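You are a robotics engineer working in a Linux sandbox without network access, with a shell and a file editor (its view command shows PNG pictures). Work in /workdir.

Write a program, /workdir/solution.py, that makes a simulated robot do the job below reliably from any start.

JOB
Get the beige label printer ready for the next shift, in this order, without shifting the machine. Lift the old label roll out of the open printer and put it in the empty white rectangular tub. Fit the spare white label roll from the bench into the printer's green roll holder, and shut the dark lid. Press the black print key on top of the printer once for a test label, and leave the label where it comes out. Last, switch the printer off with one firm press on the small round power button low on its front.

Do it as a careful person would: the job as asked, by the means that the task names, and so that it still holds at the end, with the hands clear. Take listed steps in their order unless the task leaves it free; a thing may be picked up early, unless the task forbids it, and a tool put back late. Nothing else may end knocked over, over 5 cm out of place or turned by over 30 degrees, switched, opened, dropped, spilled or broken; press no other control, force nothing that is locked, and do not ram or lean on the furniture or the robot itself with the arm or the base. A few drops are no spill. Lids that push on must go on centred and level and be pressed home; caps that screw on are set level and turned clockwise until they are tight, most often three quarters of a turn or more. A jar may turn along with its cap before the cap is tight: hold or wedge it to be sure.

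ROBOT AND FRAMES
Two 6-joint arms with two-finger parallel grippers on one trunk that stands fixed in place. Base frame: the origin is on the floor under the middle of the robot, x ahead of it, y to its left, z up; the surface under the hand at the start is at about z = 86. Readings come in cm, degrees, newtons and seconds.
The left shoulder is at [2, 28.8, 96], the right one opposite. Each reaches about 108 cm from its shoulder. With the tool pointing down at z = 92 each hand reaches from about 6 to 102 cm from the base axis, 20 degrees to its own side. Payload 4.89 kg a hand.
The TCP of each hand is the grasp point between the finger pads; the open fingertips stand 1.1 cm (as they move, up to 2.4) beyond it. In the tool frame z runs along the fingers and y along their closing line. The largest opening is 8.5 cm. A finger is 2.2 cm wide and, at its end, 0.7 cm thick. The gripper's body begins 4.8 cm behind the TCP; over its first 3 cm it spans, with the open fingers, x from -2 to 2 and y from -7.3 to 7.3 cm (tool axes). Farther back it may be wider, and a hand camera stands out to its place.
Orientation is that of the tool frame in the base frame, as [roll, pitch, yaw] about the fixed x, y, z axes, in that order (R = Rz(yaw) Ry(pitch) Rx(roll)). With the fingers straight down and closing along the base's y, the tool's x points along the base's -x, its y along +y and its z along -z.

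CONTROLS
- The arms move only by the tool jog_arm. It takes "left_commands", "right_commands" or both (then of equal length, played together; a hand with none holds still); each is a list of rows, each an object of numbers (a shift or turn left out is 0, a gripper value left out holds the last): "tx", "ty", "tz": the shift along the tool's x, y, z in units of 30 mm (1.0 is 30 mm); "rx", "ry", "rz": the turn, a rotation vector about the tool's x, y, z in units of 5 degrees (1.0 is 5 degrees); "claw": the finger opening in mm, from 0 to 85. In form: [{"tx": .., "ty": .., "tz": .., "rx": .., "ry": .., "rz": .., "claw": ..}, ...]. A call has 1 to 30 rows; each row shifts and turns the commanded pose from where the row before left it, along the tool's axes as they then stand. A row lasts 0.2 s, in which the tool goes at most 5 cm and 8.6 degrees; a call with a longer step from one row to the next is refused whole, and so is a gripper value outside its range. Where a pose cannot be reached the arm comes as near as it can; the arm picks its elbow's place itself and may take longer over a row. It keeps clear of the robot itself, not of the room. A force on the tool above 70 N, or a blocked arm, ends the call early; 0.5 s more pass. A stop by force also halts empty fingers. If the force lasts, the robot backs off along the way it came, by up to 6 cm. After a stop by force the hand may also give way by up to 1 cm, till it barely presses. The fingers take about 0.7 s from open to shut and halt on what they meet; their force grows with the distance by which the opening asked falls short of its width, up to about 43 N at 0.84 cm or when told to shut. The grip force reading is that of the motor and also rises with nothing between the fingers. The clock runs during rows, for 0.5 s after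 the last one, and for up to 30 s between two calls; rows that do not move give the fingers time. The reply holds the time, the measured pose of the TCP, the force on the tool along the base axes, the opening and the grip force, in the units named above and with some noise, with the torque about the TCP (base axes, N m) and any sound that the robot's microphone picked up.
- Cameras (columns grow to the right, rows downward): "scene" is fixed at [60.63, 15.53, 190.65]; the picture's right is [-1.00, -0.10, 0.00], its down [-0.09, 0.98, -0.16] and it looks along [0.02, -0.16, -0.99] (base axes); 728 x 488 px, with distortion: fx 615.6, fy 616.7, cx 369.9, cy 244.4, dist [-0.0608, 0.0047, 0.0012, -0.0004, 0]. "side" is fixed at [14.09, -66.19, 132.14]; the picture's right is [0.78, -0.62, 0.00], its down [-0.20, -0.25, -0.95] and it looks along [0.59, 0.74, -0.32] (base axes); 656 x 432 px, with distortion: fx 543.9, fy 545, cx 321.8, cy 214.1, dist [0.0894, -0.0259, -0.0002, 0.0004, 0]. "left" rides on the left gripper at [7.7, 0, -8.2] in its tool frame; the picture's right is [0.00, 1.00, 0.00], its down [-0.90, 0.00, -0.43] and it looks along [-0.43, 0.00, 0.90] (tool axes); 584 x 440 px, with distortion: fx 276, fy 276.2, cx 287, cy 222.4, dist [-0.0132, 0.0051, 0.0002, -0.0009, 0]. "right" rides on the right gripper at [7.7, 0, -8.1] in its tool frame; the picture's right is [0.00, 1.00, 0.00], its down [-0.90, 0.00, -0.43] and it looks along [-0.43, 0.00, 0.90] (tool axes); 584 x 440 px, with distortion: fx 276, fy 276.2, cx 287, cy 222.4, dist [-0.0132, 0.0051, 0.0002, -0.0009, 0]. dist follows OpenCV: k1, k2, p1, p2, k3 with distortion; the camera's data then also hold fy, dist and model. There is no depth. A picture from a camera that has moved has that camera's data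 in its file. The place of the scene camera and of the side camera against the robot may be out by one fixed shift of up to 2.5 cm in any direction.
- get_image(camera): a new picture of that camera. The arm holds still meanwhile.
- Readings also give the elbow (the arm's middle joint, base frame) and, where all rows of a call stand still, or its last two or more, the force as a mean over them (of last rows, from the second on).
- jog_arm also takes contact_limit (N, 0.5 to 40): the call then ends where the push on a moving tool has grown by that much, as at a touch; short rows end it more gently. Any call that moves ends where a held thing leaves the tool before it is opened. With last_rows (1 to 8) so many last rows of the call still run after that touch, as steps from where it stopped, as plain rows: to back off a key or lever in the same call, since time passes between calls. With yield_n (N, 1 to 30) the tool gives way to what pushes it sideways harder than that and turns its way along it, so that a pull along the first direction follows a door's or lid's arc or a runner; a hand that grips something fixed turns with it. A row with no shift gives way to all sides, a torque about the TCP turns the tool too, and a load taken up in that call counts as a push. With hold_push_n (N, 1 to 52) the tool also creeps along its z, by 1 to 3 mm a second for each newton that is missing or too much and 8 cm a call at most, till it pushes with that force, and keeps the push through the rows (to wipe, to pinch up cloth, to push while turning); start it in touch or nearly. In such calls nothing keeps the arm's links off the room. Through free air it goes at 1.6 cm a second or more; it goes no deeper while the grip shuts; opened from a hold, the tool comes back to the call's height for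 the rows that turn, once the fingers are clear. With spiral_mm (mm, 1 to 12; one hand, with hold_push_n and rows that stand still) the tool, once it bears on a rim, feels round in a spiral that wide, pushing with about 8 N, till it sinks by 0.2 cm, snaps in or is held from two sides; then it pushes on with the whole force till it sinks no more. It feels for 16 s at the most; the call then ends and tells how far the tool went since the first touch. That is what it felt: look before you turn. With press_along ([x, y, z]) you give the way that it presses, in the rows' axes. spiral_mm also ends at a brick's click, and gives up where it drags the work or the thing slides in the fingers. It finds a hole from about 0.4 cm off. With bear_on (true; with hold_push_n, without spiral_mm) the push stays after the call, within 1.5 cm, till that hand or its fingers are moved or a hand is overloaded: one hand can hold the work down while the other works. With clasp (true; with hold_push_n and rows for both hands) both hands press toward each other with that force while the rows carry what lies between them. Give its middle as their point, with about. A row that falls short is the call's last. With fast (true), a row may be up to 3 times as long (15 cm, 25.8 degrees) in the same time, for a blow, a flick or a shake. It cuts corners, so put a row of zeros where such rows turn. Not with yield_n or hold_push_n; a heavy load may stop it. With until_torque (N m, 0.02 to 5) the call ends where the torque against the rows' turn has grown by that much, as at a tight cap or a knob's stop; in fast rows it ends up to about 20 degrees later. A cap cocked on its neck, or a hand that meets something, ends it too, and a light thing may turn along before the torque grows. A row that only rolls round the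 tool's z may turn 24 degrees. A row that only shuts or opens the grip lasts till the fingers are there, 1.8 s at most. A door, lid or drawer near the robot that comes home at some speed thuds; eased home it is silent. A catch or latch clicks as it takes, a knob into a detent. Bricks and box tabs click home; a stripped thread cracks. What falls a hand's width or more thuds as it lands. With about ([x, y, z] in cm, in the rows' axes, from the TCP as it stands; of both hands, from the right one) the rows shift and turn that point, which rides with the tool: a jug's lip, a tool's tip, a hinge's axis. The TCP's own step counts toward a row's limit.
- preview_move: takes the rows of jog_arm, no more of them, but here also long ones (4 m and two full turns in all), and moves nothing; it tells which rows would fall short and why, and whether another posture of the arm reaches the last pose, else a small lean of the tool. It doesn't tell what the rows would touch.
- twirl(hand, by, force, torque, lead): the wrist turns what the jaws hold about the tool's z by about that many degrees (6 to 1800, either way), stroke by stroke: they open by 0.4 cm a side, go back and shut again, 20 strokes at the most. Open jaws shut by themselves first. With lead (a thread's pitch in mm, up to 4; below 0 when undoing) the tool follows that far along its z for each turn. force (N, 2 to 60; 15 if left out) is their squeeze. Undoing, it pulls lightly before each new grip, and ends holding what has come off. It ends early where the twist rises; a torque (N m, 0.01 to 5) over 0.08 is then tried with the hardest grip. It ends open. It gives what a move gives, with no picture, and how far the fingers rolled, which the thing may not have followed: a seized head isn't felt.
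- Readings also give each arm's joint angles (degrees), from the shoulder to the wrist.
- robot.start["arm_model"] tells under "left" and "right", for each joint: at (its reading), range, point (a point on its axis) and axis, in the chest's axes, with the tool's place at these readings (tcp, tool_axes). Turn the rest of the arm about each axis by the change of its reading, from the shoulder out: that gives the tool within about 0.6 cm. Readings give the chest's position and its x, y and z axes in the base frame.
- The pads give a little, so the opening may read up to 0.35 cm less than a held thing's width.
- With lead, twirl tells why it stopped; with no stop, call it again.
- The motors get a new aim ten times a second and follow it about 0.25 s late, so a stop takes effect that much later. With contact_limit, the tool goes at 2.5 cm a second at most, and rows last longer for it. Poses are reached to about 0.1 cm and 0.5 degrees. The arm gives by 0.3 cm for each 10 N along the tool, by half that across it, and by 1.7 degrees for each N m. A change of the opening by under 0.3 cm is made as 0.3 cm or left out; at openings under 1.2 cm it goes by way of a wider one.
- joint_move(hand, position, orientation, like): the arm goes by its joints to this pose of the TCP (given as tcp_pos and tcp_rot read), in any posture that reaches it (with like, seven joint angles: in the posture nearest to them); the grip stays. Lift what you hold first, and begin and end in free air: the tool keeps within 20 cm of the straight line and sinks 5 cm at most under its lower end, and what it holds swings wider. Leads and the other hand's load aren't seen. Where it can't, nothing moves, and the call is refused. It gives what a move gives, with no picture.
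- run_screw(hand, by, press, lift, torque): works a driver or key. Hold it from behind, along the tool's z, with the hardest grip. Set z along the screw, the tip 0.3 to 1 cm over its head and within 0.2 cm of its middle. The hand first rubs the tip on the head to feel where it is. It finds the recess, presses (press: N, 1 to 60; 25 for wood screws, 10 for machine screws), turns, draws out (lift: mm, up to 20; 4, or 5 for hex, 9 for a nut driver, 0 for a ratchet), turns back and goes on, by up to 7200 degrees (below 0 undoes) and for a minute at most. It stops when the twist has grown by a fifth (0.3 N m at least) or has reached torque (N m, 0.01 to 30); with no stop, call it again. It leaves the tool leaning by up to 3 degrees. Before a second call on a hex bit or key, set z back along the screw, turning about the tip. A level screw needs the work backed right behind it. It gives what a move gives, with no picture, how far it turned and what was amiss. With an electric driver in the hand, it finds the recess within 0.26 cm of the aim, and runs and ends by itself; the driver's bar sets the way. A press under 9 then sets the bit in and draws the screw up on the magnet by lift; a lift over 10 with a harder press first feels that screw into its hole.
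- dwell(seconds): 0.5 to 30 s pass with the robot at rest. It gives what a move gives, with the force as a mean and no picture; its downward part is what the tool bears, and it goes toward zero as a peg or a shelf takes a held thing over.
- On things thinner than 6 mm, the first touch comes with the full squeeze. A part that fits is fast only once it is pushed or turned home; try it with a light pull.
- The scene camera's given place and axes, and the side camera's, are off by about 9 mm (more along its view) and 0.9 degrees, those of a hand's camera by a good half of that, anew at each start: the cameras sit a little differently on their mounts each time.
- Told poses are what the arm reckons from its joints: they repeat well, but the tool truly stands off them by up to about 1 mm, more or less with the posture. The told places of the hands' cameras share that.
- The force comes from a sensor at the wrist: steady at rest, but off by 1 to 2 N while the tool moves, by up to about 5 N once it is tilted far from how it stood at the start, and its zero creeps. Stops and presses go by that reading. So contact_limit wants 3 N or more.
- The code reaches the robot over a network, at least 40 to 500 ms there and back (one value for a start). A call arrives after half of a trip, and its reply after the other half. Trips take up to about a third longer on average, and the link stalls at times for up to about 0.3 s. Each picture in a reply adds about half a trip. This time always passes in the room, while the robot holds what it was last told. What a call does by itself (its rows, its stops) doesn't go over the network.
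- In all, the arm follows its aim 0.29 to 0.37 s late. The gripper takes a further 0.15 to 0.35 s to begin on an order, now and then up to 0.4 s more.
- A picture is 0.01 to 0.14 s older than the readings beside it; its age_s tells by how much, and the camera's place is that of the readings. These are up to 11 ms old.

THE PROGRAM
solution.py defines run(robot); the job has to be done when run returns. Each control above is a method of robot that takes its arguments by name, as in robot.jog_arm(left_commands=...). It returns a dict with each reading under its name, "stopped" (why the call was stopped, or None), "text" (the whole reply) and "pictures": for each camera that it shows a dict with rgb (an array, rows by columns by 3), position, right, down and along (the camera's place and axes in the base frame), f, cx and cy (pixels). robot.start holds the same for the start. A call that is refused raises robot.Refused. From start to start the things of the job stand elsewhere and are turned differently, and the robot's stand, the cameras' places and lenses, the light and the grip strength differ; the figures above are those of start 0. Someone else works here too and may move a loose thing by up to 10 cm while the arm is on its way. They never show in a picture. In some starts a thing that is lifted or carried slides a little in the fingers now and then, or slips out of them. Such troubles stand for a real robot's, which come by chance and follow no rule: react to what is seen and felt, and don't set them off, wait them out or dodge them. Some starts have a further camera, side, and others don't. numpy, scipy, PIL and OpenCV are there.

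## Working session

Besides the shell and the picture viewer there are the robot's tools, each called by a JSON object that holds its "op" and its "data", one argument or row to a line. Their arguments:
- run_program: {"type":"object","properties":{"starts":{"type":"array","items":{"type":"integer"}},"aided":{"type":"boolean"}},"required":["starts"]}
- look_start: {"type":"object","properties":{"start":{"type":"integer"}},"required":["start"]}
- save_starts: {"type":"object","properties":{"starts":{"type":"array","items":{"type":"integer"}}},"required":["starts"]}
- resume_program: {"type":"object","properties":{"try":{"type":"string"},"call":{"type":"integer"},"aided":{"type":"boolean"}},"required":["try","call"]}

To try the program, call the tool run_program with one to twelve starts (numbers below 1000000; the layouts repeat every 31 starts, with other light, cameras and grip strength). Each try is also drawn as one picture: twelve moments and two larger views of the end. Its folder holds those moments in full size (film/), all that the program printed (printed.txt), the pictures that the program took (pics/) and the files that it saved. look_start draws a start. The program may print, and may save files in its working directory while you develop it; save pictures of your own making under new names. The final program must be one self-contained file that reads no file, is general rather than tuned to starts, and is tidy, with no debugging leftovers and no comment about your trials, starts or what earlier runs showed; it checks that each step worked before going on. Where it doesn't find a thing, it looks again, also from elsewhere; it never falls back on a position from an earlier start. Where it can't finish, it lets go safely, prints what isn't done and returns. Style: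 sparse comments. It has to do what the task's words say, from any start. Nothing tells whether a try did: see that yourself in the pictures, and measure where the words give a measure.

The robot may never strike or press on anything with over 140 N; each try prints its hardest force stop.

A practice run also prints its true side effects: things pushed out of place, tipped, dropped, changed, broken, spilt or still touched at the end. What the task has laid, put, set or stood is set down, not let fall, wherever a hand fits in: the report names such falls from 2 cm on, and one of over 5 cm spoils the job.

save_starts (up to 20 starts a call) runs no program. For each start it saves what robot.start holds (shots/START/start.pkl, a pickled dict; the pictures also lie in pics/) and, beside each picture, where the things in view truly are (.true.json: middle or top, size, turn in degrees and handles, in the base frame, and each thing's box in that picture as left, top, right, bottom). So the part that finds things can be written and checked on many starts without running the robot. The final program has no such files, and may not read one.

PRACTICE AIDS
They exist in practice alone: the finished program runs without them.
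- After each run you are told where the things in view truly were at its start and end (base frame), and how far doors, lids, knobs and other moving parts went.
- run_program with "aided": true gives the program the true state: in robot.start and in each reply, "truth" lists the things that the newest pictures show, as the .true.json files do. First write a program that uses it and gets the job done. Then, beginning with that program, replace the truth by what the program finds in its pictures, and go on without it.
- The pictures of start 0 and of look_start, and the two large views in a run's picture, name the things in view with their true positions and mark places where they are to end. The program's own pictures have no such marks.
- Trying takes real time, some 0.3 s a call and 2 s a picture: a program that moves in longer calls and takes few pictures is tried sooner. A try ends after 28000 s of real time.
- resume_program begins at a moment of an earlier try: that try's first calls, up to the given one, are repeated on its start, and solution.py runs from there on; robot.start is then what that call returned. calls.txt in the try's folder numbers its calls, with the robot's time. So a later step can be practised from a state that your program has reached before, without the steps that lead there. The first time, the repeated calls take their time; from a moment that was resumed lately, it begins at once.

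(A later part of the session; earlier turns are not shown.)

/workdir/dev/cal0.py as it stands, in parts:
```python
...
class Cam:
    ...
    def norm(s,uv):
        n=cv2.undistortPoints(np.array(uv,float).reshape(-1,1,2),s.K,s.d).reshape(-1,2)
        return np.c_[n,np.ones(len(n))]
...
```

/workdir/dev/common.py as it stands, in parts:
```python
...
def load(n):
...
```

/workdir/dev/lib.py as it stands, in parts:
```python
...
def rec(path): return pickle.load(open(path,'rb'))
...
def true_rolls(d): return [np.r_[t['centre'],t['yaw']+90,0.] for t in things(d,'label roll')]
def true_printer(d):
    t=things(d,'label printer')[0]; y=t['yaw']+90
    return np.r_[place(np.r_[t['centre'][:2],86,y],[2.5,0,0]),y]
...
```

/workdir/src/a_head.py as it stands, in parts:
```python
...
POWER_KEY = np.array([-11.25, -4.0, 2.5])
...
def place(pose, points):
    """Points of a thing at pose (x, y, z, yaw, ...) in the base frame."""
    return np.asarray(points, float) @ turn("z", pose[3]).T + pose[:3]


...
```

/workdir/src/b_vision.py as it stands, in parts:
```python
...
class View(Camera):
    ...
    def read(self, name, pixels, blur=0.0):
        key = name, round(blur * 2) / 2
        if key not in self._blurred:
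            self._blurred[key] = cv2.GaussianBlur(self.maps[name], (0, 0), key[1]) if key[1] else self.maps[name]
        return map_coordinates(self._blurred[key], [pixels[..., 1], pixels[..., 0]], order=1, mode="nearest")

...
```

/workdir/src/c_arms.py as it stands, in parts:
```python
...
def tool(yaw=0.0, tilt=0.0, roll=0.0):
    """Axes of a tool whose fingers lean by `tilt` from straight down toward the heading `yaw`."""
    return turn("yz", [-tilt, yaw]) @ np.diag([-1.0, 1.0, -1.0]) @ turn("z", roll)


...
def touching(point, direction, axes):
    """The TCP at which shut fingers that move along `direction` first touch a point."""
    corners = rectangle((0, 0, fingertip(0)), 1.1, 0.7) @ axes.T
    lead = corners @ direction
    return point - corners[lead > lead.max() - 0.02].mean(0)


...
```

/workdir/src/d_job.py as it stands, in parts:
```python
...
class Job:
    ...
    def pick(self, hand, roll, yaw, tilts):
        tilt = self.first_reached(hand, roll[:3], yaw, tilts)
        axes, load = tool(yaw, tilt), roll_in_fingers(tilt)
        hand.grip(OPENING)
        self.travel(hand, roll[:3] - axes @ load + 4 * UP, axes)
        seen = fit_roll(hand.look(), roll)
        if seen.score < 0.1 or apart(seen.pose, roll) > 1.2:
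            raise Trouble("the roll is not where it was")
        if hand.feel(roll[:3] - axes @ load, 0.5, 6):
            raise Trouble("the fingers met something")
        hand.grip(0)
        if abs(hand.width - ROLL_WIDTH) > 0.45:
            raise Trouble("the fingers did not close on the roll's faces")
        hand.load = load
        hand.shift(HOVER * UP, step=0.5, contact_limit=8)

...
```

View /workdir/view/m.png

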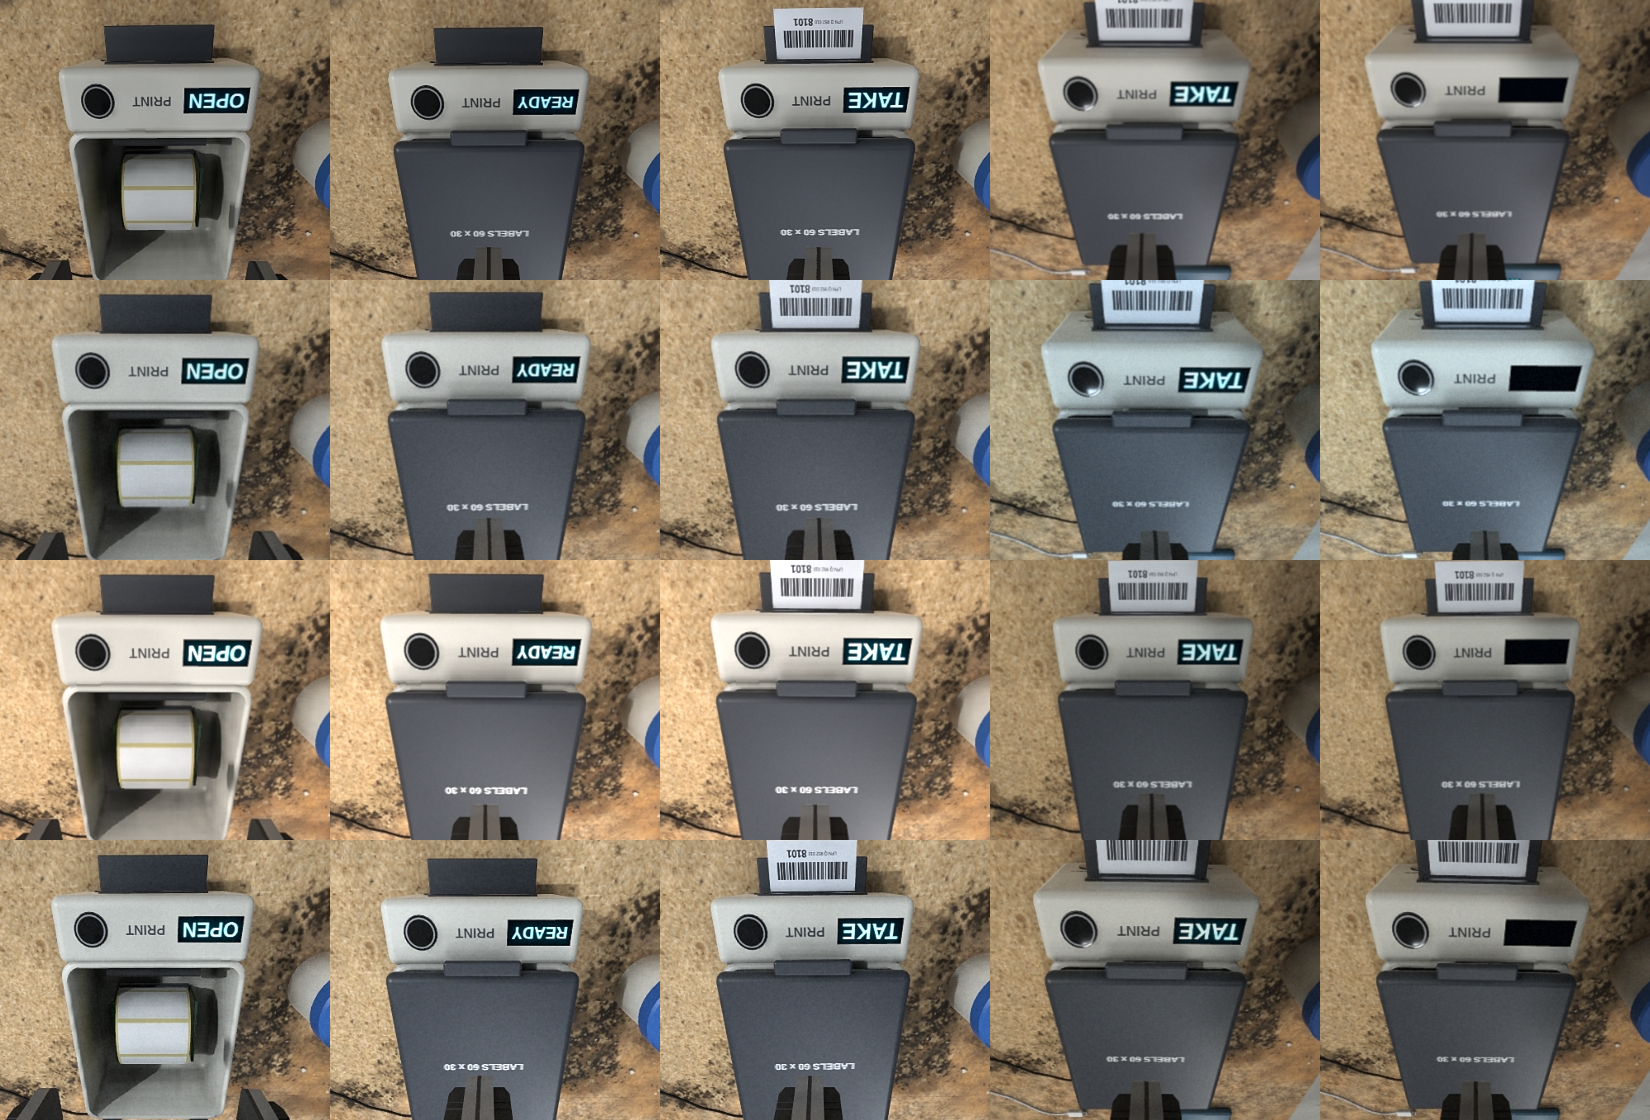

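{"op": "run_program", "data": {
  "starts": [5,6,7,8,9,10,11,12,13,14,15,16],
  "aided": true
}}

```text
start 5: the program ran to its end; ended at 226 s after 117 calls; force stops 0; side effects: none; picture: runs/014_start5/film.png
truly, at the start (base frame, cm): label roll middle [79.7, 10.0, 90.4], turned -90.0 degrees; sorting tub top [64.5, -10.4, 86.2], turned 102.0 degrees; label roll middle [62.3, 26.0, 89.5], turned -90.0 degrees; printer lid middle [86.7, 10.0, 102.6], turned to 78.0 degrees (shut 0.0, open 105.0); print key middle [70.5, 6.0, 94.7], slid to -0.0 (shut 0.0, open 0.2); printer power key middle [68.5, 6.0, 88.5], slid to -0.0 (shut 0.0, open 0.2); label printer middle [77.2, 10.0, 90.7], turned -90.0 degrees
truly, at the end (base frame, cm): label roll middle [65.8, -10.1, 90.0], turned -78.0 degrees; sorting tub top [64.5, -10.4, 86.2], turned 102.0 degrees; label roll middle [79.7, 9.9, 90.3], turned -90.0 degrees; printer lid middle [80.1, 10.0, 95.6], turned to -0.0 degrees (shut 0.0, open 105.0); print key middle [70.5, 6.0, 94.7], slid to -0.0 (shut 0.0, open 0.2); printer power key middle [68.5, 6.0, 88.5], slid to -0.0 (shut 0.0, open 0.2); label printer middle [77.2, 10.0, 90.7], turned -90.0 degrees; sponge middle [40.0, -52.0, 87.6]; bagged spoon middle [68.4, -60.0, 86.7], turned -70.0 degrees; bag of air fittings middle [71.9, -50.0, 87.5], turned -75.0 degrees
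truly, parts that move: printer lid turns from 0 (shut) to 105 (open) degrees: 78 at the start, -0 to 78 on the way, -0 at the end; print key slides from 0 (shut) to 2 (open) mm: -0 at the start, -0 to -0 on the way, -0 at the end; printer power key slides from 0 (shut) to 2 (open) mm: -0 at the start, -0 to -0 on the way, -0 at the end; spray bottle trigger turns from 0 (shut) to 20 (open) degrees: -0 at the start, -0 to -0 on the way, -0 at the end; power strip switch turns from -12 (shut) to 12 (open) degrees: 12 at the start, 12 to 12 on the way, 12 at the end; top left drawer slides from 0 (shut) to 420 (open) mm: 0 at the start, 0 to 0 on the way, 0 at the end

start 6: the program ran to its end; ended at 222 s after 118 calls; force stops 0; side effects: none; picture: runs/014_start6/film.png
truly, at the start (base frame, cm): label roll middle [79.7, 5.0, 90.4], turned -90.0 degrees; sorting tub top [62.2, -26.5, 86.2], turned 10.0 degrees; label roll middle [62.3, 21.0, 89.5], turned -90.0 degrees; printer lid middle [86.7, 5.0, 102.6], turned to 78.0 degrees (shut 0.0, open 105.0); print key middle [70.5, 1.0, 94.7], slid to -0.0 (shut 0.0, open 0.2); printer power key middle [68.5, 1.0, 88.5], slid to -0.0 (shut 0.0, open 0.2); label printer middle [77.2, 5.0, 90.7], turned -90.0 degrees
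truly, at the end (base frame, cm): label roll middle [62.8, -26.4, 89.9], turned -80.0 degrees; sorting tub top [62.2, -26.5, 86.2], turned 10.0 degrees; label roll middle [79.7, 4.9, 90.3], turned -90.0 degrees; printer lid middle [80.1, 5.0, 95.6], turned to -0.0 degrees (shut 0.0, open 105.0); print key middle [70.5, 1.0, 94.7], slid to -0.0 (shut 0.0, open 0.2); printer power key middle [68.5, 1.0, 88.5], slid to -0.0 (shut 0.0, open 0.2); label printer middle [77.2, 5.0, 90.7], turned -90.0 degrees; sponge middle [40.0, -57.0, 87.6]; sorting tub middle [62.2, -26.5, 88.0], turned 10.0 degrees
truly, parts that move: printer lid turns from 0 (shut) to 105 (open) degrees: 78 at the start, -0 to 78 on the way, -0 at the end; print key slides from 0 (shut) to 2 (open) mm: -0 at the start, -0 to -0 on the way, -0 at the end; printer power key slides from 0 (shut) to 2 (open) mm: -0 at the start, -0 to -0 on the way, -0 at the end; spray bottle trigger turns from 0 (shut) to 20 (open) degrees: -0 at the start, -0 to -0 on the way, -0 at the end; power strip switch turns from -12 (shut) to 12 (open) degrees: 12 at the start, 12 to 12 on the way, 12 at the end

start 7: the program ran to its end; ended at 222 s after 119 calls; force stops 0; side effects: none; picture: runs/014_start7/film.png
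truly, at the start (base frame, cm): label roll middle [84.7, 10.0, 90.4], turned -90.0 degrees; sorting tub top [71.5, -18.5, 86.2], turned -146.0 degrees; label roll middle [67.3, 26.0, 89.5], turned -90.0 degrees; printer lid middle [91.7, 10.0, 102.6], turned to 78.0 degrees (shut 0.0, open 105.0); print key middle [75.5, 6.0, 94.7], slid to -0.0 (shut 0.0, open 0.2); printer power key middle [73.5, 6.0, 88.5], slid to -0.0 (shut 0.0, open 0.2); label printer middle [82.2, 10.0, 90.7], turned -90.0 degrees
truly, at the end (base frame, cm): label roll middle [71.7, -18.5, 89.9], turned -56.0 degrees; sorting tub top [71.5, -18.5, 86.2], turned -146.0 degrees; label roll middle [84.7, 10.0, 90.3], turned -90.0 degrees; printer lid middle [85.1, 10.0, 95.6], turned to -0.0 degrees (shut 0.0, open 105.0); print key middle [75.5, 6.0, 94.7], slid to -0.0 (shut 0.0, open 0.2); printer power key middle [73.5, 6.0, 88.5], slid to -0.0 (shut 0.0, open 0.2); label printer middle [82.2, 10.0, 90.7], turned -90.0 degrees; sponge middle [45.0, -52.0, 87.6]
truly, parts that move: printer lid turns from 0 (shut) to 105 (open) degrees: 78 at the start, -0 to 78 on the way, -0 at the end; print key slides from 0 (shut) to 2 (open) mm: -0 at the start, -0 to -0 on the way, -0 at the end; printer power key slides from 0 (shut) to 2 (open) mm: -0 at the start, -0 to -0 on the way, -0 at the end; spray bottle trigger turns from 0 (shut) to 20 (open) degrees: -0 at the start, -0 to -0 on the way, -0 at the end; power strip switch turns from -12 (shut) to 12 (open) degrees: 12 at the start, 12 to 12 on the way, 12 at the end; top left drawer slides from 0 (shut) to 420 (open) mm: 0 at the start, 0 to 0 on the way, 0 at the end; second left drawer slides from 0 (shut) to 420 (open) mm: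 0 at the start, 0 to 0 on the way, 0 at the end

start 8: the program ran to its end; ended at 212 s after 113 calls; force stops 0; side effects: none; picture: runs/014_start8/film.png
truly, at the start (base frame, cm): label roll middle [79.7, 10.0, 90.4], turned -90.0 degrees; sorting tub top [57.6, -30.3, 86.2], turned -48.0 degrees; label roll middle [62.3, 26.0, 89.5], turned -90.0 degrees; printer lid middle [86.7, 10.0, 102.6], turned to 78.0 degrees (shut 0.0, open 105.0); print key middle [70.5, 6.0, 94.7], slid to -0.0 (shut 0.0, open 0.2); printer power key middle [68.5, 6.0, 88.5], slid to -0.0 (shut 0.0, open 0.2); label printer middle [77.2, 10.0, 90.7], turned -90.0 degrees; sorting tub middle [57.6, -30.3, 88.0], turned -48.0 degrees; jar lid middle [77.0, 27.0, 93.1], turned -90.0 degrees
truly, at the end (base frame, cm): label roll middle [58.5, -29.5, 90.0], turned -48.0 degrees; sorting tub top [57.6, -30.3, 86.2], turned -48.0 degrees; label roll middle [79.7, 9.9, 90.3], turned -90.0 degrees; printer lid middle [80.1, 10.0, 95.6], turned to -0.0 degrees (shut 0.0, open 105.0); print key middle [70.5, 6.0, 94.7], slid to -0.0 (shut 0.0, open 0.2); printer power key middle [68.5, 6.0, 88.5], slid to -0.0 (shut 0.0, open 0.2); label printer middle [77.2, 10.0, 90.7], turned -90.0 degrees; sponge middle [40.0, -52.0, 87.6]; sorting tub middle [57.6, -30.3, 88.0], turned -48.0 degrees; bagged spoon middle [68.4, -60.0, 86.7], turned -70.0 degrees; bag of air fittings middle [71.9, -50.0, 87.5], turned -75.0 degrees
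truly, parts that move: printer lid turns from 0 (shut) to 105 (open) degrees: 78 at the start, -0 to 78 on the way, -0 at the end; print key slides from 0 (shut) to 2 (open) mm: -0 at the start, -0 to -0 on the way, -0 at the end; printer power key slides from 0 (shut) to 2 (open) mm: -0 at the start, -0 to -0 on the way, -0 at the end; power strip switch turns from -12 (shut) to 12 (open) degrees: 12 at the start, 12 to 12 on the way, 12 at the end; spray bottle trigger turns from 0 (shut) to 20 (open) degrees: -0 at the start, -0 to -0 on the way, -0 at the end

start 9: the program ran to its end; ended at 236 s after 121 calls; force stops 0; side effects: none; picture: runs/014_start9/film.png
truly, at the start (base frame, cm): label roll middle [79.7, 15.0, 90.4], turned -90.0 degrees; sorting tub top [64.3, -12.9, 86.2], turned 54.0 degrees; label roll middle [62.3, 31.0, 89.5], turned -90.0 degrees; printer lid middle [86.7, 15.0, 102.6], turned to 78.0 degrees (shut 0.0, open 105.0); print key middle [70.5, 11.0, 94.7], slid to -0.0 (shut 0.0, open 0.2); printer power key middle [68.5, 11.0, 88.5], slid to -0.0 (shut 0.0, open 0.2); label printer middle [77.2, 15.0, 90.7], turned -90.0 degrees
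truly, at the end (base frame, cm): label roll middle [64.3, -13.0, 89.9], turned -36.0 degrees; sorting tub top [64.3, -12.9, 86.2], turned 54.0 degrees; label roll middle [79.7, 14.9, 90.3], turned -90.0 degrees; printer lid middle [80.1, 15.0, 95.6], turned to -0.0 degrees (shut 0.0, open 105.0); print key middle [70.5, 11.0, 94.7], slid to -0.0 (shut 0.0, open 0.2); printer power key middle [68.5, 11.0, 88.5], slid to -0.0 (shut 0.0, open 0.2); label printer middle [77.2, 15.0, 90.7], turned -90.0 degrees; sponge middle [40.0, -47.0, 87.6]; bagged spoon middle [68.4, -55.0, 86.7], turned -70.0 degrees; bag of air fittings middle [71.9, -45.0, 87.5], turned -75.0 degrees; jar lid middle [77.0, 32.0, 93.1], turned -90.0 degrees
truly, parts that move: printer lid turns from 0 (shut) to 105 (open) degrees: 78 at the start, -0 to 78 on the way, -0 at the end; print key slides from 0 (shut) to 2 (open) mm: -0 at the start, -0 to -0 on the way, -0 at the end; printer power key slides from 0 (shut) to 2 (open) mm: -0 at the start, -0 to -0 on the way, -0 at the end; spray bottle trigger turns from 0 (shut) to 20 (open) degrees: -0 at the start, -0 to -0 on the way, -0 at the end; power strip switch turns from -12 (shut) to 12 (open) degrees: 12 at the start, 12 to 12 on the way, 12 at the end

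start 10: the program ran to its end; ended at 233 s after 119 calls; force stops 0; side effects: none; picture: runs/014_start10/film.png
truly, at the start (base frame, cm): label roll middle [84.7, 10.0, 90.4], turned -90.0 degrees; sorting tub top [69.4, -15.0, 86.2], turned -42.0 degrees; label roll middle [67.3, 26.0, 89.5], turned -90.0 degrees; printer lid middle [91.7, 10.0, 102.6], turned to 78.0 degrees (shut 0.0, open 105.0); print key middle [75.5, 6.0, 94.7], slid to -0.0 (shut 0.0, open 0.2); printer power key middle [73.5, 6.0, 88.5], slid to -0.0 (shut 0.0, open 0.2); label printer middle [82.2, 10.0, 90.7], turned -90.0 degrees
truly, at the end (base frame, cm): label roll middle [70.0, -14.2, 90.0], turned -42.0 degrees; sorting tub top [69.4, -15.0, 86.2], turned -42.0 degrees; label roll middle [84.7, 9.8, 90.3], turned -90.0 degrees; printer lid middle [85.1, 10.0, 95.6], turned to -0.0 degrees (shut 0.0, open 105.0); print key middle [75.5, 6.0, 94.7], slid to -0.0 (shut 0.0, open 0.2); printer power key middle [73.5, 6.0, 88.5], slid to -0.0 (shut 0.0, open 0.2); label printer middle [82.2, 10.0, 90.7], turned -90.0 degrees; sponge middle [45.0, -52.0, 87.6]
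truly, parts that move: printer lid turns from 0 (shut) to 105 (open) degrees: 78 at the start, -0 to 78 on the way, -0 at the end; print key slides from 0 (shut) to 2 (open) mm: -0 at the start, -0 to -0 on the way, -0 at the end; printer power key slides from 0 (shut) to 2 (open) mm: -0 at the start, -0 to -0 on the way, -0 at the end; power strip switch turns from -12 (shut) to 12 (open) degrees: 12 at the start, 12 to 12 on the way, 12 at the end; spray bottle trigger turns from 0 (shut) to 20 (open) degrees: -0 at the start, -0 to -0 on the way, -0 at the end

start 11: the program ran to its end; ended at 70 s after 48 calls; force stops 0; side effects: none; picture: runs/014_start11/film.png
truly, at the start (base frame, cm): label roll middle [79.7, 15.0, 90.4], turned -90.0 degrees; sorting tub top [66.5, -8.9, 86.2], turned 100.0 degrees; label roll middle [62.3, 31.0, 89.5], turned -90.0 degrees; printer lid middle [86.7, 15.0, 102.6], turned to 78.0 degrees (shut 0.0, open 105.0); print key middle [70.5, 11.0, 94.7], slid to -0.0 (shut 0.0, open 0.2); printer power key middle [68.5, 11.0, 88.5], slid to -0.0 (shut 0.0, open 0.2); label printer middle [77.2, 15.0, 90.7], turned -90.0 degrees
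truly, at the end (base frame, cm): label roll middle [77.6, 14.4, 92.6], turned -87.0 degrees; sorting tub top [66.5, -8.9, 86.2], turned 100.0 degrees; label roll middle [62.3, 31.0, 89.5], turned -90.0 degrees; printer lid middle [86.7, 15.0, 102.6], turned to 78.0 degrees (shut 0.0, open 105.0); print key middle [70.5, 11.0, 94.7], slid to -0.0 (shut 0.0, open 0.2); printer power key middle [68.5, 11.0, 88.5], slid to -0.0 (shut 0.0, open 0.2); label printer middle [77.2, 15.0, 90.7], turned -90.0 degrees; jar lid middle [77.0, 32.0, 93.1], turned -90.0 degrees; small parts jar middle [77.0, 32.0, 89.7], turned -90.0 degrees; lock box key middle [78.4, -6.1, 86.3], turned -70.0 degrees; sorting tub middle [66.5, -8.9, 88.0], turned 100.0 degrees; white charging plug middle [103.5, 3.8, 86.3], turned 0.0 degrees; power bank middle [105.0, 23.5, 86.8], turned 0.0 degrees; white charging cord middle [104.0, -12.3, 86.3]; black printer cord middle [105.7, -12.2, 87.8]
truly, parts that move: printer lid turns from 0 (shut) to 105 (open) degrees: 78 at the start, 78 to 78 on the way, 78 at the end; print key slides from 0 (shut) to 2 (open) mm: -0 at the start, -0 to -0 on the way, -0 at the end; printer power key slides from 0 (shut) to 2 (open) mm: -0 at the start, -0 to -0 on the way, -0 at the end; spray bottle trigger turns from 0 (shut) to 20 (open) degrees: -0 at the start, -0 to -0 on the way, -0 at the end; power strip switch turns from -12 (shut) to 12 (open) degrees: 12 at the start, 12 to 12 on the way, 12 at the end
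roll slipped out of the fingers")
<run_path>.Trouble: the roll slipped out of the fingers

start 12: the program ran to its end; ended at 245 s after 117 calls; force stops 0; side effects: none; picture: runs/014_start12/film.png
truly, at the start (base frame, cm): label roll middle [84.7, 15.0, 90.4], turned -90.0 degrees; sorting tub top [60.8, -20.0, 86.2], turned -116.0 degrees; label roll middle [67.3, 31.0, 89.5], turned -90.0 degrees; printer lid middle [91.7, 15.0, 102.6], turned to 78.0 degrees (shut 0.0, open 105.0); print key middle [75.5, 11.0, 94.7], slid to -0.0 (shut 0.0, open 0.2); label printer middle [82.2, 15.0, 90.7], turned -90.0 degrees; sorting tub middle [60.8, -20.0, 88.0], turned -116.0 degrees
truly, at the end (base frame, cm): label roll middle [62.3, -19.1, 89.9], turned -27.0 degrees; label roll middle [84.7, 14.8, 90.3], turned -90.0 degrees; printer lid middle [85.1, 15.0, 95.6], turned to -0.0 degrees (shut 0.0, open 105.0); print key middle [75.5, 11.0, 94.7], slid to -0.0 (shut 0.0, open 0.2); printer power key middle [73.5, 11.0, 88.5], slid to -0.0 (shut 0.0, open 0.2); label printer middle [82.2, 15.0, 90.7], turned -90.0 degrees; lock box key middle [83.4, -6.1, 86.3], turned -70.0 degrees; jar lid middle [82.0, 32.0, 93.1], turned -90.0 degrees; small parts jar middle [82.0, 32.0, 89.7], turned -90.0 degrees; sorting tub middle [61.8, -20.0, 88.0], turned -117.0 degrees; top left drawer middle [60.3, 5.0, 60.7], slid to 0.0 (shut 0.0, open 42.0); white charging plug middle [108.5, 3.8, 86.3], turned 0.0 degrees; power bank middle [110.0, 23.5, 86.8], turned 0.0 degrees
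truly, parts that move: printer lid turns from 0 (shut) to 105 (open) degrees: 78 at the start, -0 to 78 on the way, -0 at the end; print key slides from 0 (shut) to 2 (open) mm: -0 at the start, -0 to -0 on the way, -0 at the end; printer power key slides from 0 (shut) to 2 (open) mm: -0 at the start, -0 to -0 on the way, -0 at the end; power strip switch turns from -12 (shut) to 12 (open) degrees: 12 at the start, 12 to 12 on the way, 12 at the end; top left drawer slides from 0 (shut) to 420 (open) mm: 0 at the start, 0 to 0 on the way, 0 at the end
m was blocked (forearm on something outside); the commanded pose is now the measured one)

start 13: the program ran to its end; ended at 222 s after 124 calls; force stops 0; side effects: none; picture: runs/014_start13/film.png
truly, at the start (base frame, cm): label roll middle [84.7, 15.0, 90.4], turned -90.0 degrees; sorting tub top [77.8, -19.1, 86.2], turned -53.0 degrees; label roll middle [67.3, 31.0, 89.5], turned -90.0 degrees; printer lid middle [91.7, 15.0, 102.6], turned to 78.0 degrees (shut 0.0, open 105.0); print key middle [75.5, 11.0, 94.7], slid to -0.0 (shut 0.0, open 0.2); printer power key middle [73.5, 11.0, 88.5], slid to -0.0 (shut 0.0, open 0.2); label printer middle [82.2, 15.0, 90.7], turned -90.0 degrees
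truly, at the end (base frame, cm): label roll middle [77.1, -19.6, 90.0], turned -53.0 degrees; sorting tub top [77.8, -19.1, 86.2], turned -53.0 degrees; label roll middle [84.7, 15.0, 90.3], turned -90.0 degrees; printer lid middle [85.1, 15.0, 95.6], turned to -0.0 degrees (shut 0.0, open 105.0); print key middle [75.5, 11.0, 94.7], slid to -0.0 (shut 0.0, open 0.2); printer power key middle [73.5, 11.0, 88.5], slid to -0.0 (shut 0.0, open 0.2); label printer middle [82.2, 15.0, 90.7], turned -90.0 degrees; sponge middle [45.0, -47.0, 87.6]
truly, parts that move: printer lid turns from 0 (shut) to 105 (open) degrees: 78 at the start, -0 to 78 on the way, -0 at the end; print key slides from 0 (shut) to 2 (open) mm: -0 at the start, -0 to -0 on the way, -0 at the end; printer power key slides from 0 (shut) to 2 (open) mm: -0 at the start, -0 to -0 on the way, -0 at the end; spray bottle trigger turns from 0 (shut) to 20 (open) degrees: -0 at the start, -0 to -0 on the way, -0 at the end; power strip switch turns from -12 (shut) to 12 (open) degrees: 12 at the start, 12 to 12 on the way, 12 at the end; top left drawer slides from 0 (shut) to 420 (open) mm: 0 at the start, 0 to 0 on the way, 0 at the end; second left drawer slides from 0 (shut) to 420 (open) mm: 0 at the start, 0 to 0 on the way, 0 at the end

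start 14: the program ran to its end; ended at 218 s after 122 calls; force stops 0; side effects: none; picture: runs/014_start14/film.png
truly, at the start (base frame, cm): label roll middle [84.7, 15.0, 90.4], turned -90.0 degrees; sorting tub top [66.6, -27.5, 86.2], turned -79.0 degrees; label roll middle [67.3, 31.0, 89.5], turned -90.0 degrees; printer lid middle [91.7, 15.0, 102.6], turned to 78.0 degrees (shut 0.0, open 105.0); print key middle [75.5, 11.0, 94.7], slid to -0.0 (shut 0.0, open 0.2); printer power key middle [73.5, 11.0, 88.5], slid to -0.0 (shut 0.0, open 0.2); label printer middle [82.2, 15.0, 90.7], turned -90.0 degrees
truly, at the end (base frame, cm): label roll middle [65.8, -27.7, 90.0], turned -79.0 degrees; sorting tub top [66.6, -27.5, 86.2], turned -79.0 degrees; label roll middle [84.7, 14.9, 90.3], turned -90.0 degrees; printer lid middle [85.1, 15.0, 95.6], turned to -0.0 degrees (shut 0.0, open 105.0); print key middle [75.5, 11.0, 94.7], slid to -0.0 (shut 0.0, open 0.2); printer power key middle [73.5, 11.0, 88.5], slid to -0.0 (shut 0.0, open 0.2); label printer middle [82.2, 15.0, 90.7], turned -90.0 degrees; sponge middle [45.0, -47.0, 87.6]; sorting tub middle [66.6, -27.5, 88.0], turned -79.0 degrees
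truly, parts that move: printer lid turns from 0 (shut) to 105 (open) degrees: 78 at the start, -0 to 78 on the way, -0 at the end; print key slides from 0 (shut) to 2 (open) mm: -0 at the start, -0 to -0 on the way, -0 at the end; printer power key slides from 0 (shut) to 2 (open) mm: -0 at the start, -0 to -0 on the way, -0 at the end; spray bottle trigger turns from 0 (shut) to 20 (open) degrees: -0 at the start, -0 to -0 on the way, -0 at the end; power strip switch turns from -12 (shut) to 12 (open) degrees: 12 at the start, 12 to 12 on the way, 12 at the end; second left drawer slides from 0 (shut) to 420 (open) mm: 0 at the start, 0 to 0 on the way, 0 at the end

start 15: the program ran to its end; ended at 212 s after 123 calls; force stops 0; side effects: none; picture: runs/014_start15/film.png
truly, at the start (base frame, cm): label roll middle [84.7, 15.0, 90.4], turned -90.0 degrees; sorting tub top [70.5, -13.2, 86.2], turned 142.0 degrees; label roll middle [67.3, 31.0, 89.5], turned -90.0 degrees; printer lid middle [91.7, 15.0, 102.6], turned to 78.0 degrees (shut 0.0, open 105.0); print key middle [75.5, 11.0, 94.7], slid to -0.0 (shut 0.0, open 0.2); printer power key middle [73.5, 11.0, 88.5], slid to -0.0 (shut 0.0, open 0.2); label printer middle [82.2, 15.0, 90.7], turned -90.0 degrees
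truly, at the end (base frame, cm): label roll middle [69.7, -14.1, 90.0], turned -38.0 degrees; sorting tub top [70.5, -13.2, 86.2], turned 142.0 degrees; label roll middle [84.7, 14.9, 90.3], turned -90.0 degrees; printer lid middle [85.1, 15.0, 95.6], turned to -0.0 degrees (shut 0.0, open 105.0); print key middle [75.5, 11.0, 94.7], slid to -0.0 (shut 0.0, open 0.2); printer power key middle [73.5, 11.0, 88.5], slid to -0.0 (shut 0.0, open 0.2); label printer middle [82.2, 15.0, 90.7], turned -90.0 degrees; sponge middle [45.0, -47.0, 87.6]
truly, parts that move: printer lid turns from 0 (shut) to 105 (open) degrees: 78 at the start, -0 to 78 on the way, -0 at the end; print key slides from 0 (shut) to 2 (open) mm: -0 at the start, -0 to -0 on the way, -0 at the end; printer power key slides from 0 (shut) to 2 (open) mm: -0 at the start, -0 to -0 on the way, -0 at the end; spray bottle trigger turns from 0 (shut) to 20 (open) degrees: -0 at the start, -0 to -0 on the way, -0 at the end; power strip switch turns from -12 (shut) to 12 (open) degrees: 12 at the start, 12 to 12 on the way, 12 at the end

start 16: the program ran to its end; ended at 222 s after 122 calls; force stops 0; side effects: none; picture: runs/014_start16/film.png
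truly, at the start (base frame, cm): label roll middle [84.7, 10.0, 90.4], turned -90.0 degrees; sorting tub top [74.0, -19.6, 86.2], turned -162.0 degrees; label roll middle [67.3, 26.0, 89.5], turned -90.0 degrees; printer lid middle [91.7, 10.0, 102.6], turned to 78.0 degrees (shut 0.0, open 105.0); print key middle [75.5, 6.0, 94.7], slid to -0.0 (shut 0.0, open 0.2); printer power key middle [73.5, 6.0, 88.5], slid to -0.0 (shut 0.0, open 0.2); label printer middle [82.2, 10.0, 90.7], turned -90.0 degrees
truly, at the end (base frame, cm): label roll middle [74.2, -19.6, 89.9], turned -72.0 degrees; sorting tub top [74.0, -19.6, 86.2], turned -162.0 degrees; label roll middle [84.7, 10.0, 90.3], turned -90.0 degrees; printer lid middle [85.1, 10.0, 95.6], turned to -0.0 degrees (shut 0.0, open 105.0); print key middle [75.5, 6.0, 94.7], slid to -0.0 (shut 0.0, open 0.2); printer power key middle [73.5, 6.0, 88.5], slid to -0.0 (shut 0.0, open 0.2); label printer middle [82.2, 10.0, 90.7], turned -90.0 degrees; sponge middle [45.0, -52.0, 87.6]
truly, parts that move: printer lid turns from 0 (shut) to 105 (open) degrees: 78 at the start, -0 to 78 on the way, -0 at the end; print key slides from 0 (shut) to 2 (open) mm: -0 at the start, -0 to -0 on the way, -0 at the end; printer power key slides from 0 (shut) to 2 (open) mm: -0 at the start, -0 to -0 on the way, -0 at the end; spray bottle trigger turns from 0 (shut) to 20 (open) degrees: -0 at the start, -0 to -0 on the way, -0 at the end; power strip switch turns from -12 (shut) to 12 (open) degrees: 12 at the start, 12 to 12 on the way, 12 at the end
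```

```bash
cd /workdir; f() { cut -c1-190 $1 | grep -v 'first_reached\|look_past\|^ *File\|^    [ a-z~_]' | sed 's/contact_limit/cl/;s/stopped in row/stop/'; }; f runs/014_start11/log.txt | tail -12; f runs/014_start12/log.txt | tail -12 | head -7; python3 - <<'E'
import cv2,glob,numpy as np
a=sorted(glob.glob('runs/014_start11/v*.jpg'))[-1]; b=sorted(glob.glob('runs/014_start12/pics/*scene.png'))[-1]; c=sorted(glob.glob('runs/014_start12/v*.jpg'))[-2]
cv2.imwrite('view/m.png',np.hstack([cv2.resize(cv2.imread(f),(560,400)) for f in (a,b)]))
E
```

```text
  #40 t60.3 right 1 {} -> [79.3, 14.87, 93.96] F[-0.4, -0.7, 1.1] w6.21 None 
  #42 t64.5 right 12 {'cl': 8} -> [79.36, 14.88, 99.41] F[-1.1, -0.2, -1.3] w6.21 None 
  #44 t66.6 right 18 {} -> [74.57, 13.76, 103.77] F[0.0, 0.0, 0.7] w0.0 stop 5 (right hand): the held  
   ! travel: the roll slipped out of the fingers
   ! seek: the roll slipped out of the fingers
Traceback (most recent call last):
<run_path>.Trouble: the roll slipped out of the fingers

 v15 #46 left [ 39.97  42.   116.08] | roll [77.6, 14.4, 92.6] -87.0
 v16 #47 right [ 74.57  13.76 103.77] | 

real time 140.4412591457367 cpu 10.008134393
== switch_off t 210.2 call 103
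  #105 t218.7 right 1 {} -> [40.01, -42.06, 116.03] F[-0.2, 0.1, 0.1] w0.0 None 
 v25 #110 right [ 78.15  14.82 106.52] | 
   find_printer: [84.85 14.87 86.01 -0.12] s0.49 | [116.36 -12.03  86.01   4.77] s0.06
  #113 t240.3 right 7 {'cl': 6} -> [68.71, 9.44, 92.37] F[3.7, -0.7, -1.8] w0.0 stop 6 (right hand): the arm w 
Traceback (most recent call last):
<run_path>.Trouble: the right hand did not get there (stop 6 (right hand): the arm was blocked (forearm on something outside); the commanded pose is now the measured one)
```

View /workdir/view/m.png

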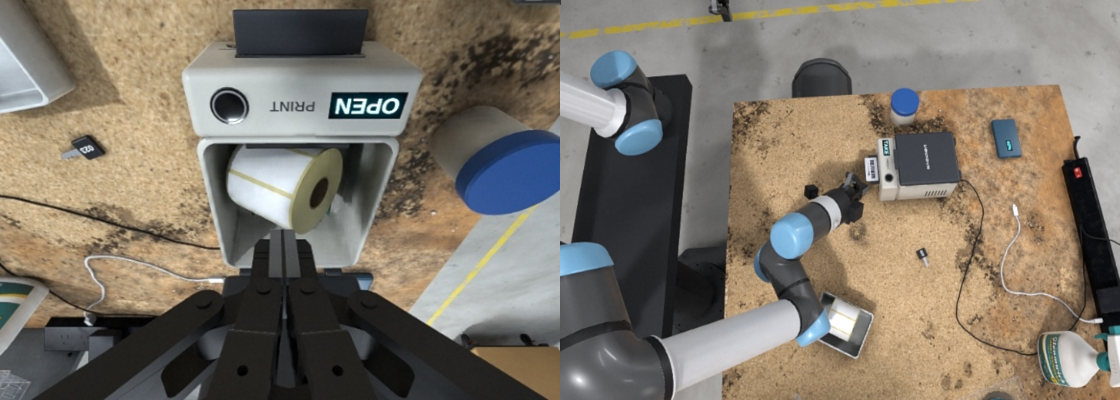

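```bash
cd /workdir && cat > dev/kin.py <<'E'
import pickle
_M=pickle.load(open('/workdir/shots/0/start.pkl','rb'))['arm_model']
def fk(h,q):
    m=_M[h]; R=np.eye(3); t=np.zeros(3); pts=[]
    for i,k in enumerate((0,1,3,4,5,6)):
        p=np.array(m['point'][k]); a=np.array(m['axis'][k]); pts.append(R@p+t)
        r=Rotation.from_rotvec(a*(q[i]-m['at'][k]),degrees=True).as_matrix()
        t=t+R@(p-r@p); R=R@r
    return R@m['tcp']+t+[0,0,96],R@np.array(m['tool_axes']).T,np.array(pts)+[0,0,96]
def ik(h,p,A,q0=None):
    m=_M[h]; idx=[0,1,3,4,5,6]; q=np.array(m['at'])[idx] if q0 is None else q0
    p0,A0,_=fk(h,q); rv=Rotation.from_matrix(A0.T@A).as_rotvec()
    for s in np.linspace(.25,1,4):
        pp=p0+s*(p-p0); AA=A0@Rotation.from_rotvec(rv*s).as_matrix()
        def res(q):
            a,B,_=fk(h,q); return np.r_[a-pp,20*Rotation.from_matrix(AA.T@B).as_rotvec()]
        r=least_squares(res,q,bounds=np.array(m['range'])[idx].T); q=r.x
    return q,norm(r.fun),fk(h,q)[2]
E
cat > dev/t12.py <<'E'
exec(open('dev/lib.py').read()); exec(open('dev/kin.py').read())
np.set_printoptions(precision=0)
for h in ('right','left'):
  for x,y in ((79.7,5),(84.7,15)):
    ax=tool(45,50,70); p=touching(np.array([x,y,86])+POWER_KEY,np.array([1.,0,0]),ax)
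    q,e,P=ik(h,p,ax); print(h,x,y,q,round(e,2),'wrist1',P[3],P[4])
np.set_printoptions(precision=2)
E=[];S=[]
for r in sorted(glob.glob('runs/01[34]_*')):
    o=[]
    for f in sorted(glob.glob(r+'/v*.pkl'))[10:]:
        d=rec(f)
        if d['load'] is not None:
            t=min(true_rolls(d),key=lambda r:norm(r[:3]-d['pose'][0])); o.append(((t[:3]-d['pose'][0])@d['pose'][1]-d['load'])[[0,2]].round(1).tolist())
    S.append(o); t=true_printer(rec(r+'/v11.pkl')); L=open(r+'/log.txt').read().split('\n')
    for a,b in zip(L,L[1:]):
        if a.startswith(' v') and 'find_printer' in b:
            p=np.array(b.split('[')[1].split(']')[0].split(),float); E.append(np.r_[p-t,place(p,POWER_KEY)-place(t,POWER_KEY),float(b.split(' s')[1].split()[0])])
S=np.array([s for o in S for s in o]); print('held minus planned: min',S.min(0),'max',S.max(0))
E=np.array(E); print(len(E),'mean',E.mean(0),'\nsd',E.std(0),'\nmin',E.min(0),'\nmax',E.max(0))
E
python3 dev/t12.py
```

```text
right 79.7 5 [ 17.  36. 111. 193.  69.  51.] 0.0 wrist1 [ 50. -27.  98.] [ 46. -15.  98.]
right 84.7 15 [ 25.  45.  92. 185.  75.  57.] 0.0 wrist1 [ 57. -18.  97.] [52. -6. 97.]
left 79.7 5 [ 39.  44.  82. 133. 140.  11.] 0.0 wrist1 [ 53.   3. 104.] [ 45.  -7. 104.]
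left 84.7 15 [ 30.  42.  89. 148. 138.  -3.] 0.0 wrist1 [ 56.  12. 102.] [ 50.   1. 102.]
held minus planned: min [-0.1 -0.1] max [0.3 1.3]
92 mean [ 0.04 -0.08 -0.01 -0.12  0.03 -0.06 -0.01  0.65] 
sd [0.06 0.08 0.03 0.13 0.06 0.06 0.03 0.14] 
min [-0.11 -0.26 -0.07 -0.41 -0.11 -0.2  -0.07  0.4 ] 
max [0.22 0.09 0.06 0.15 0.21 0.09 0.06 0.93]
```

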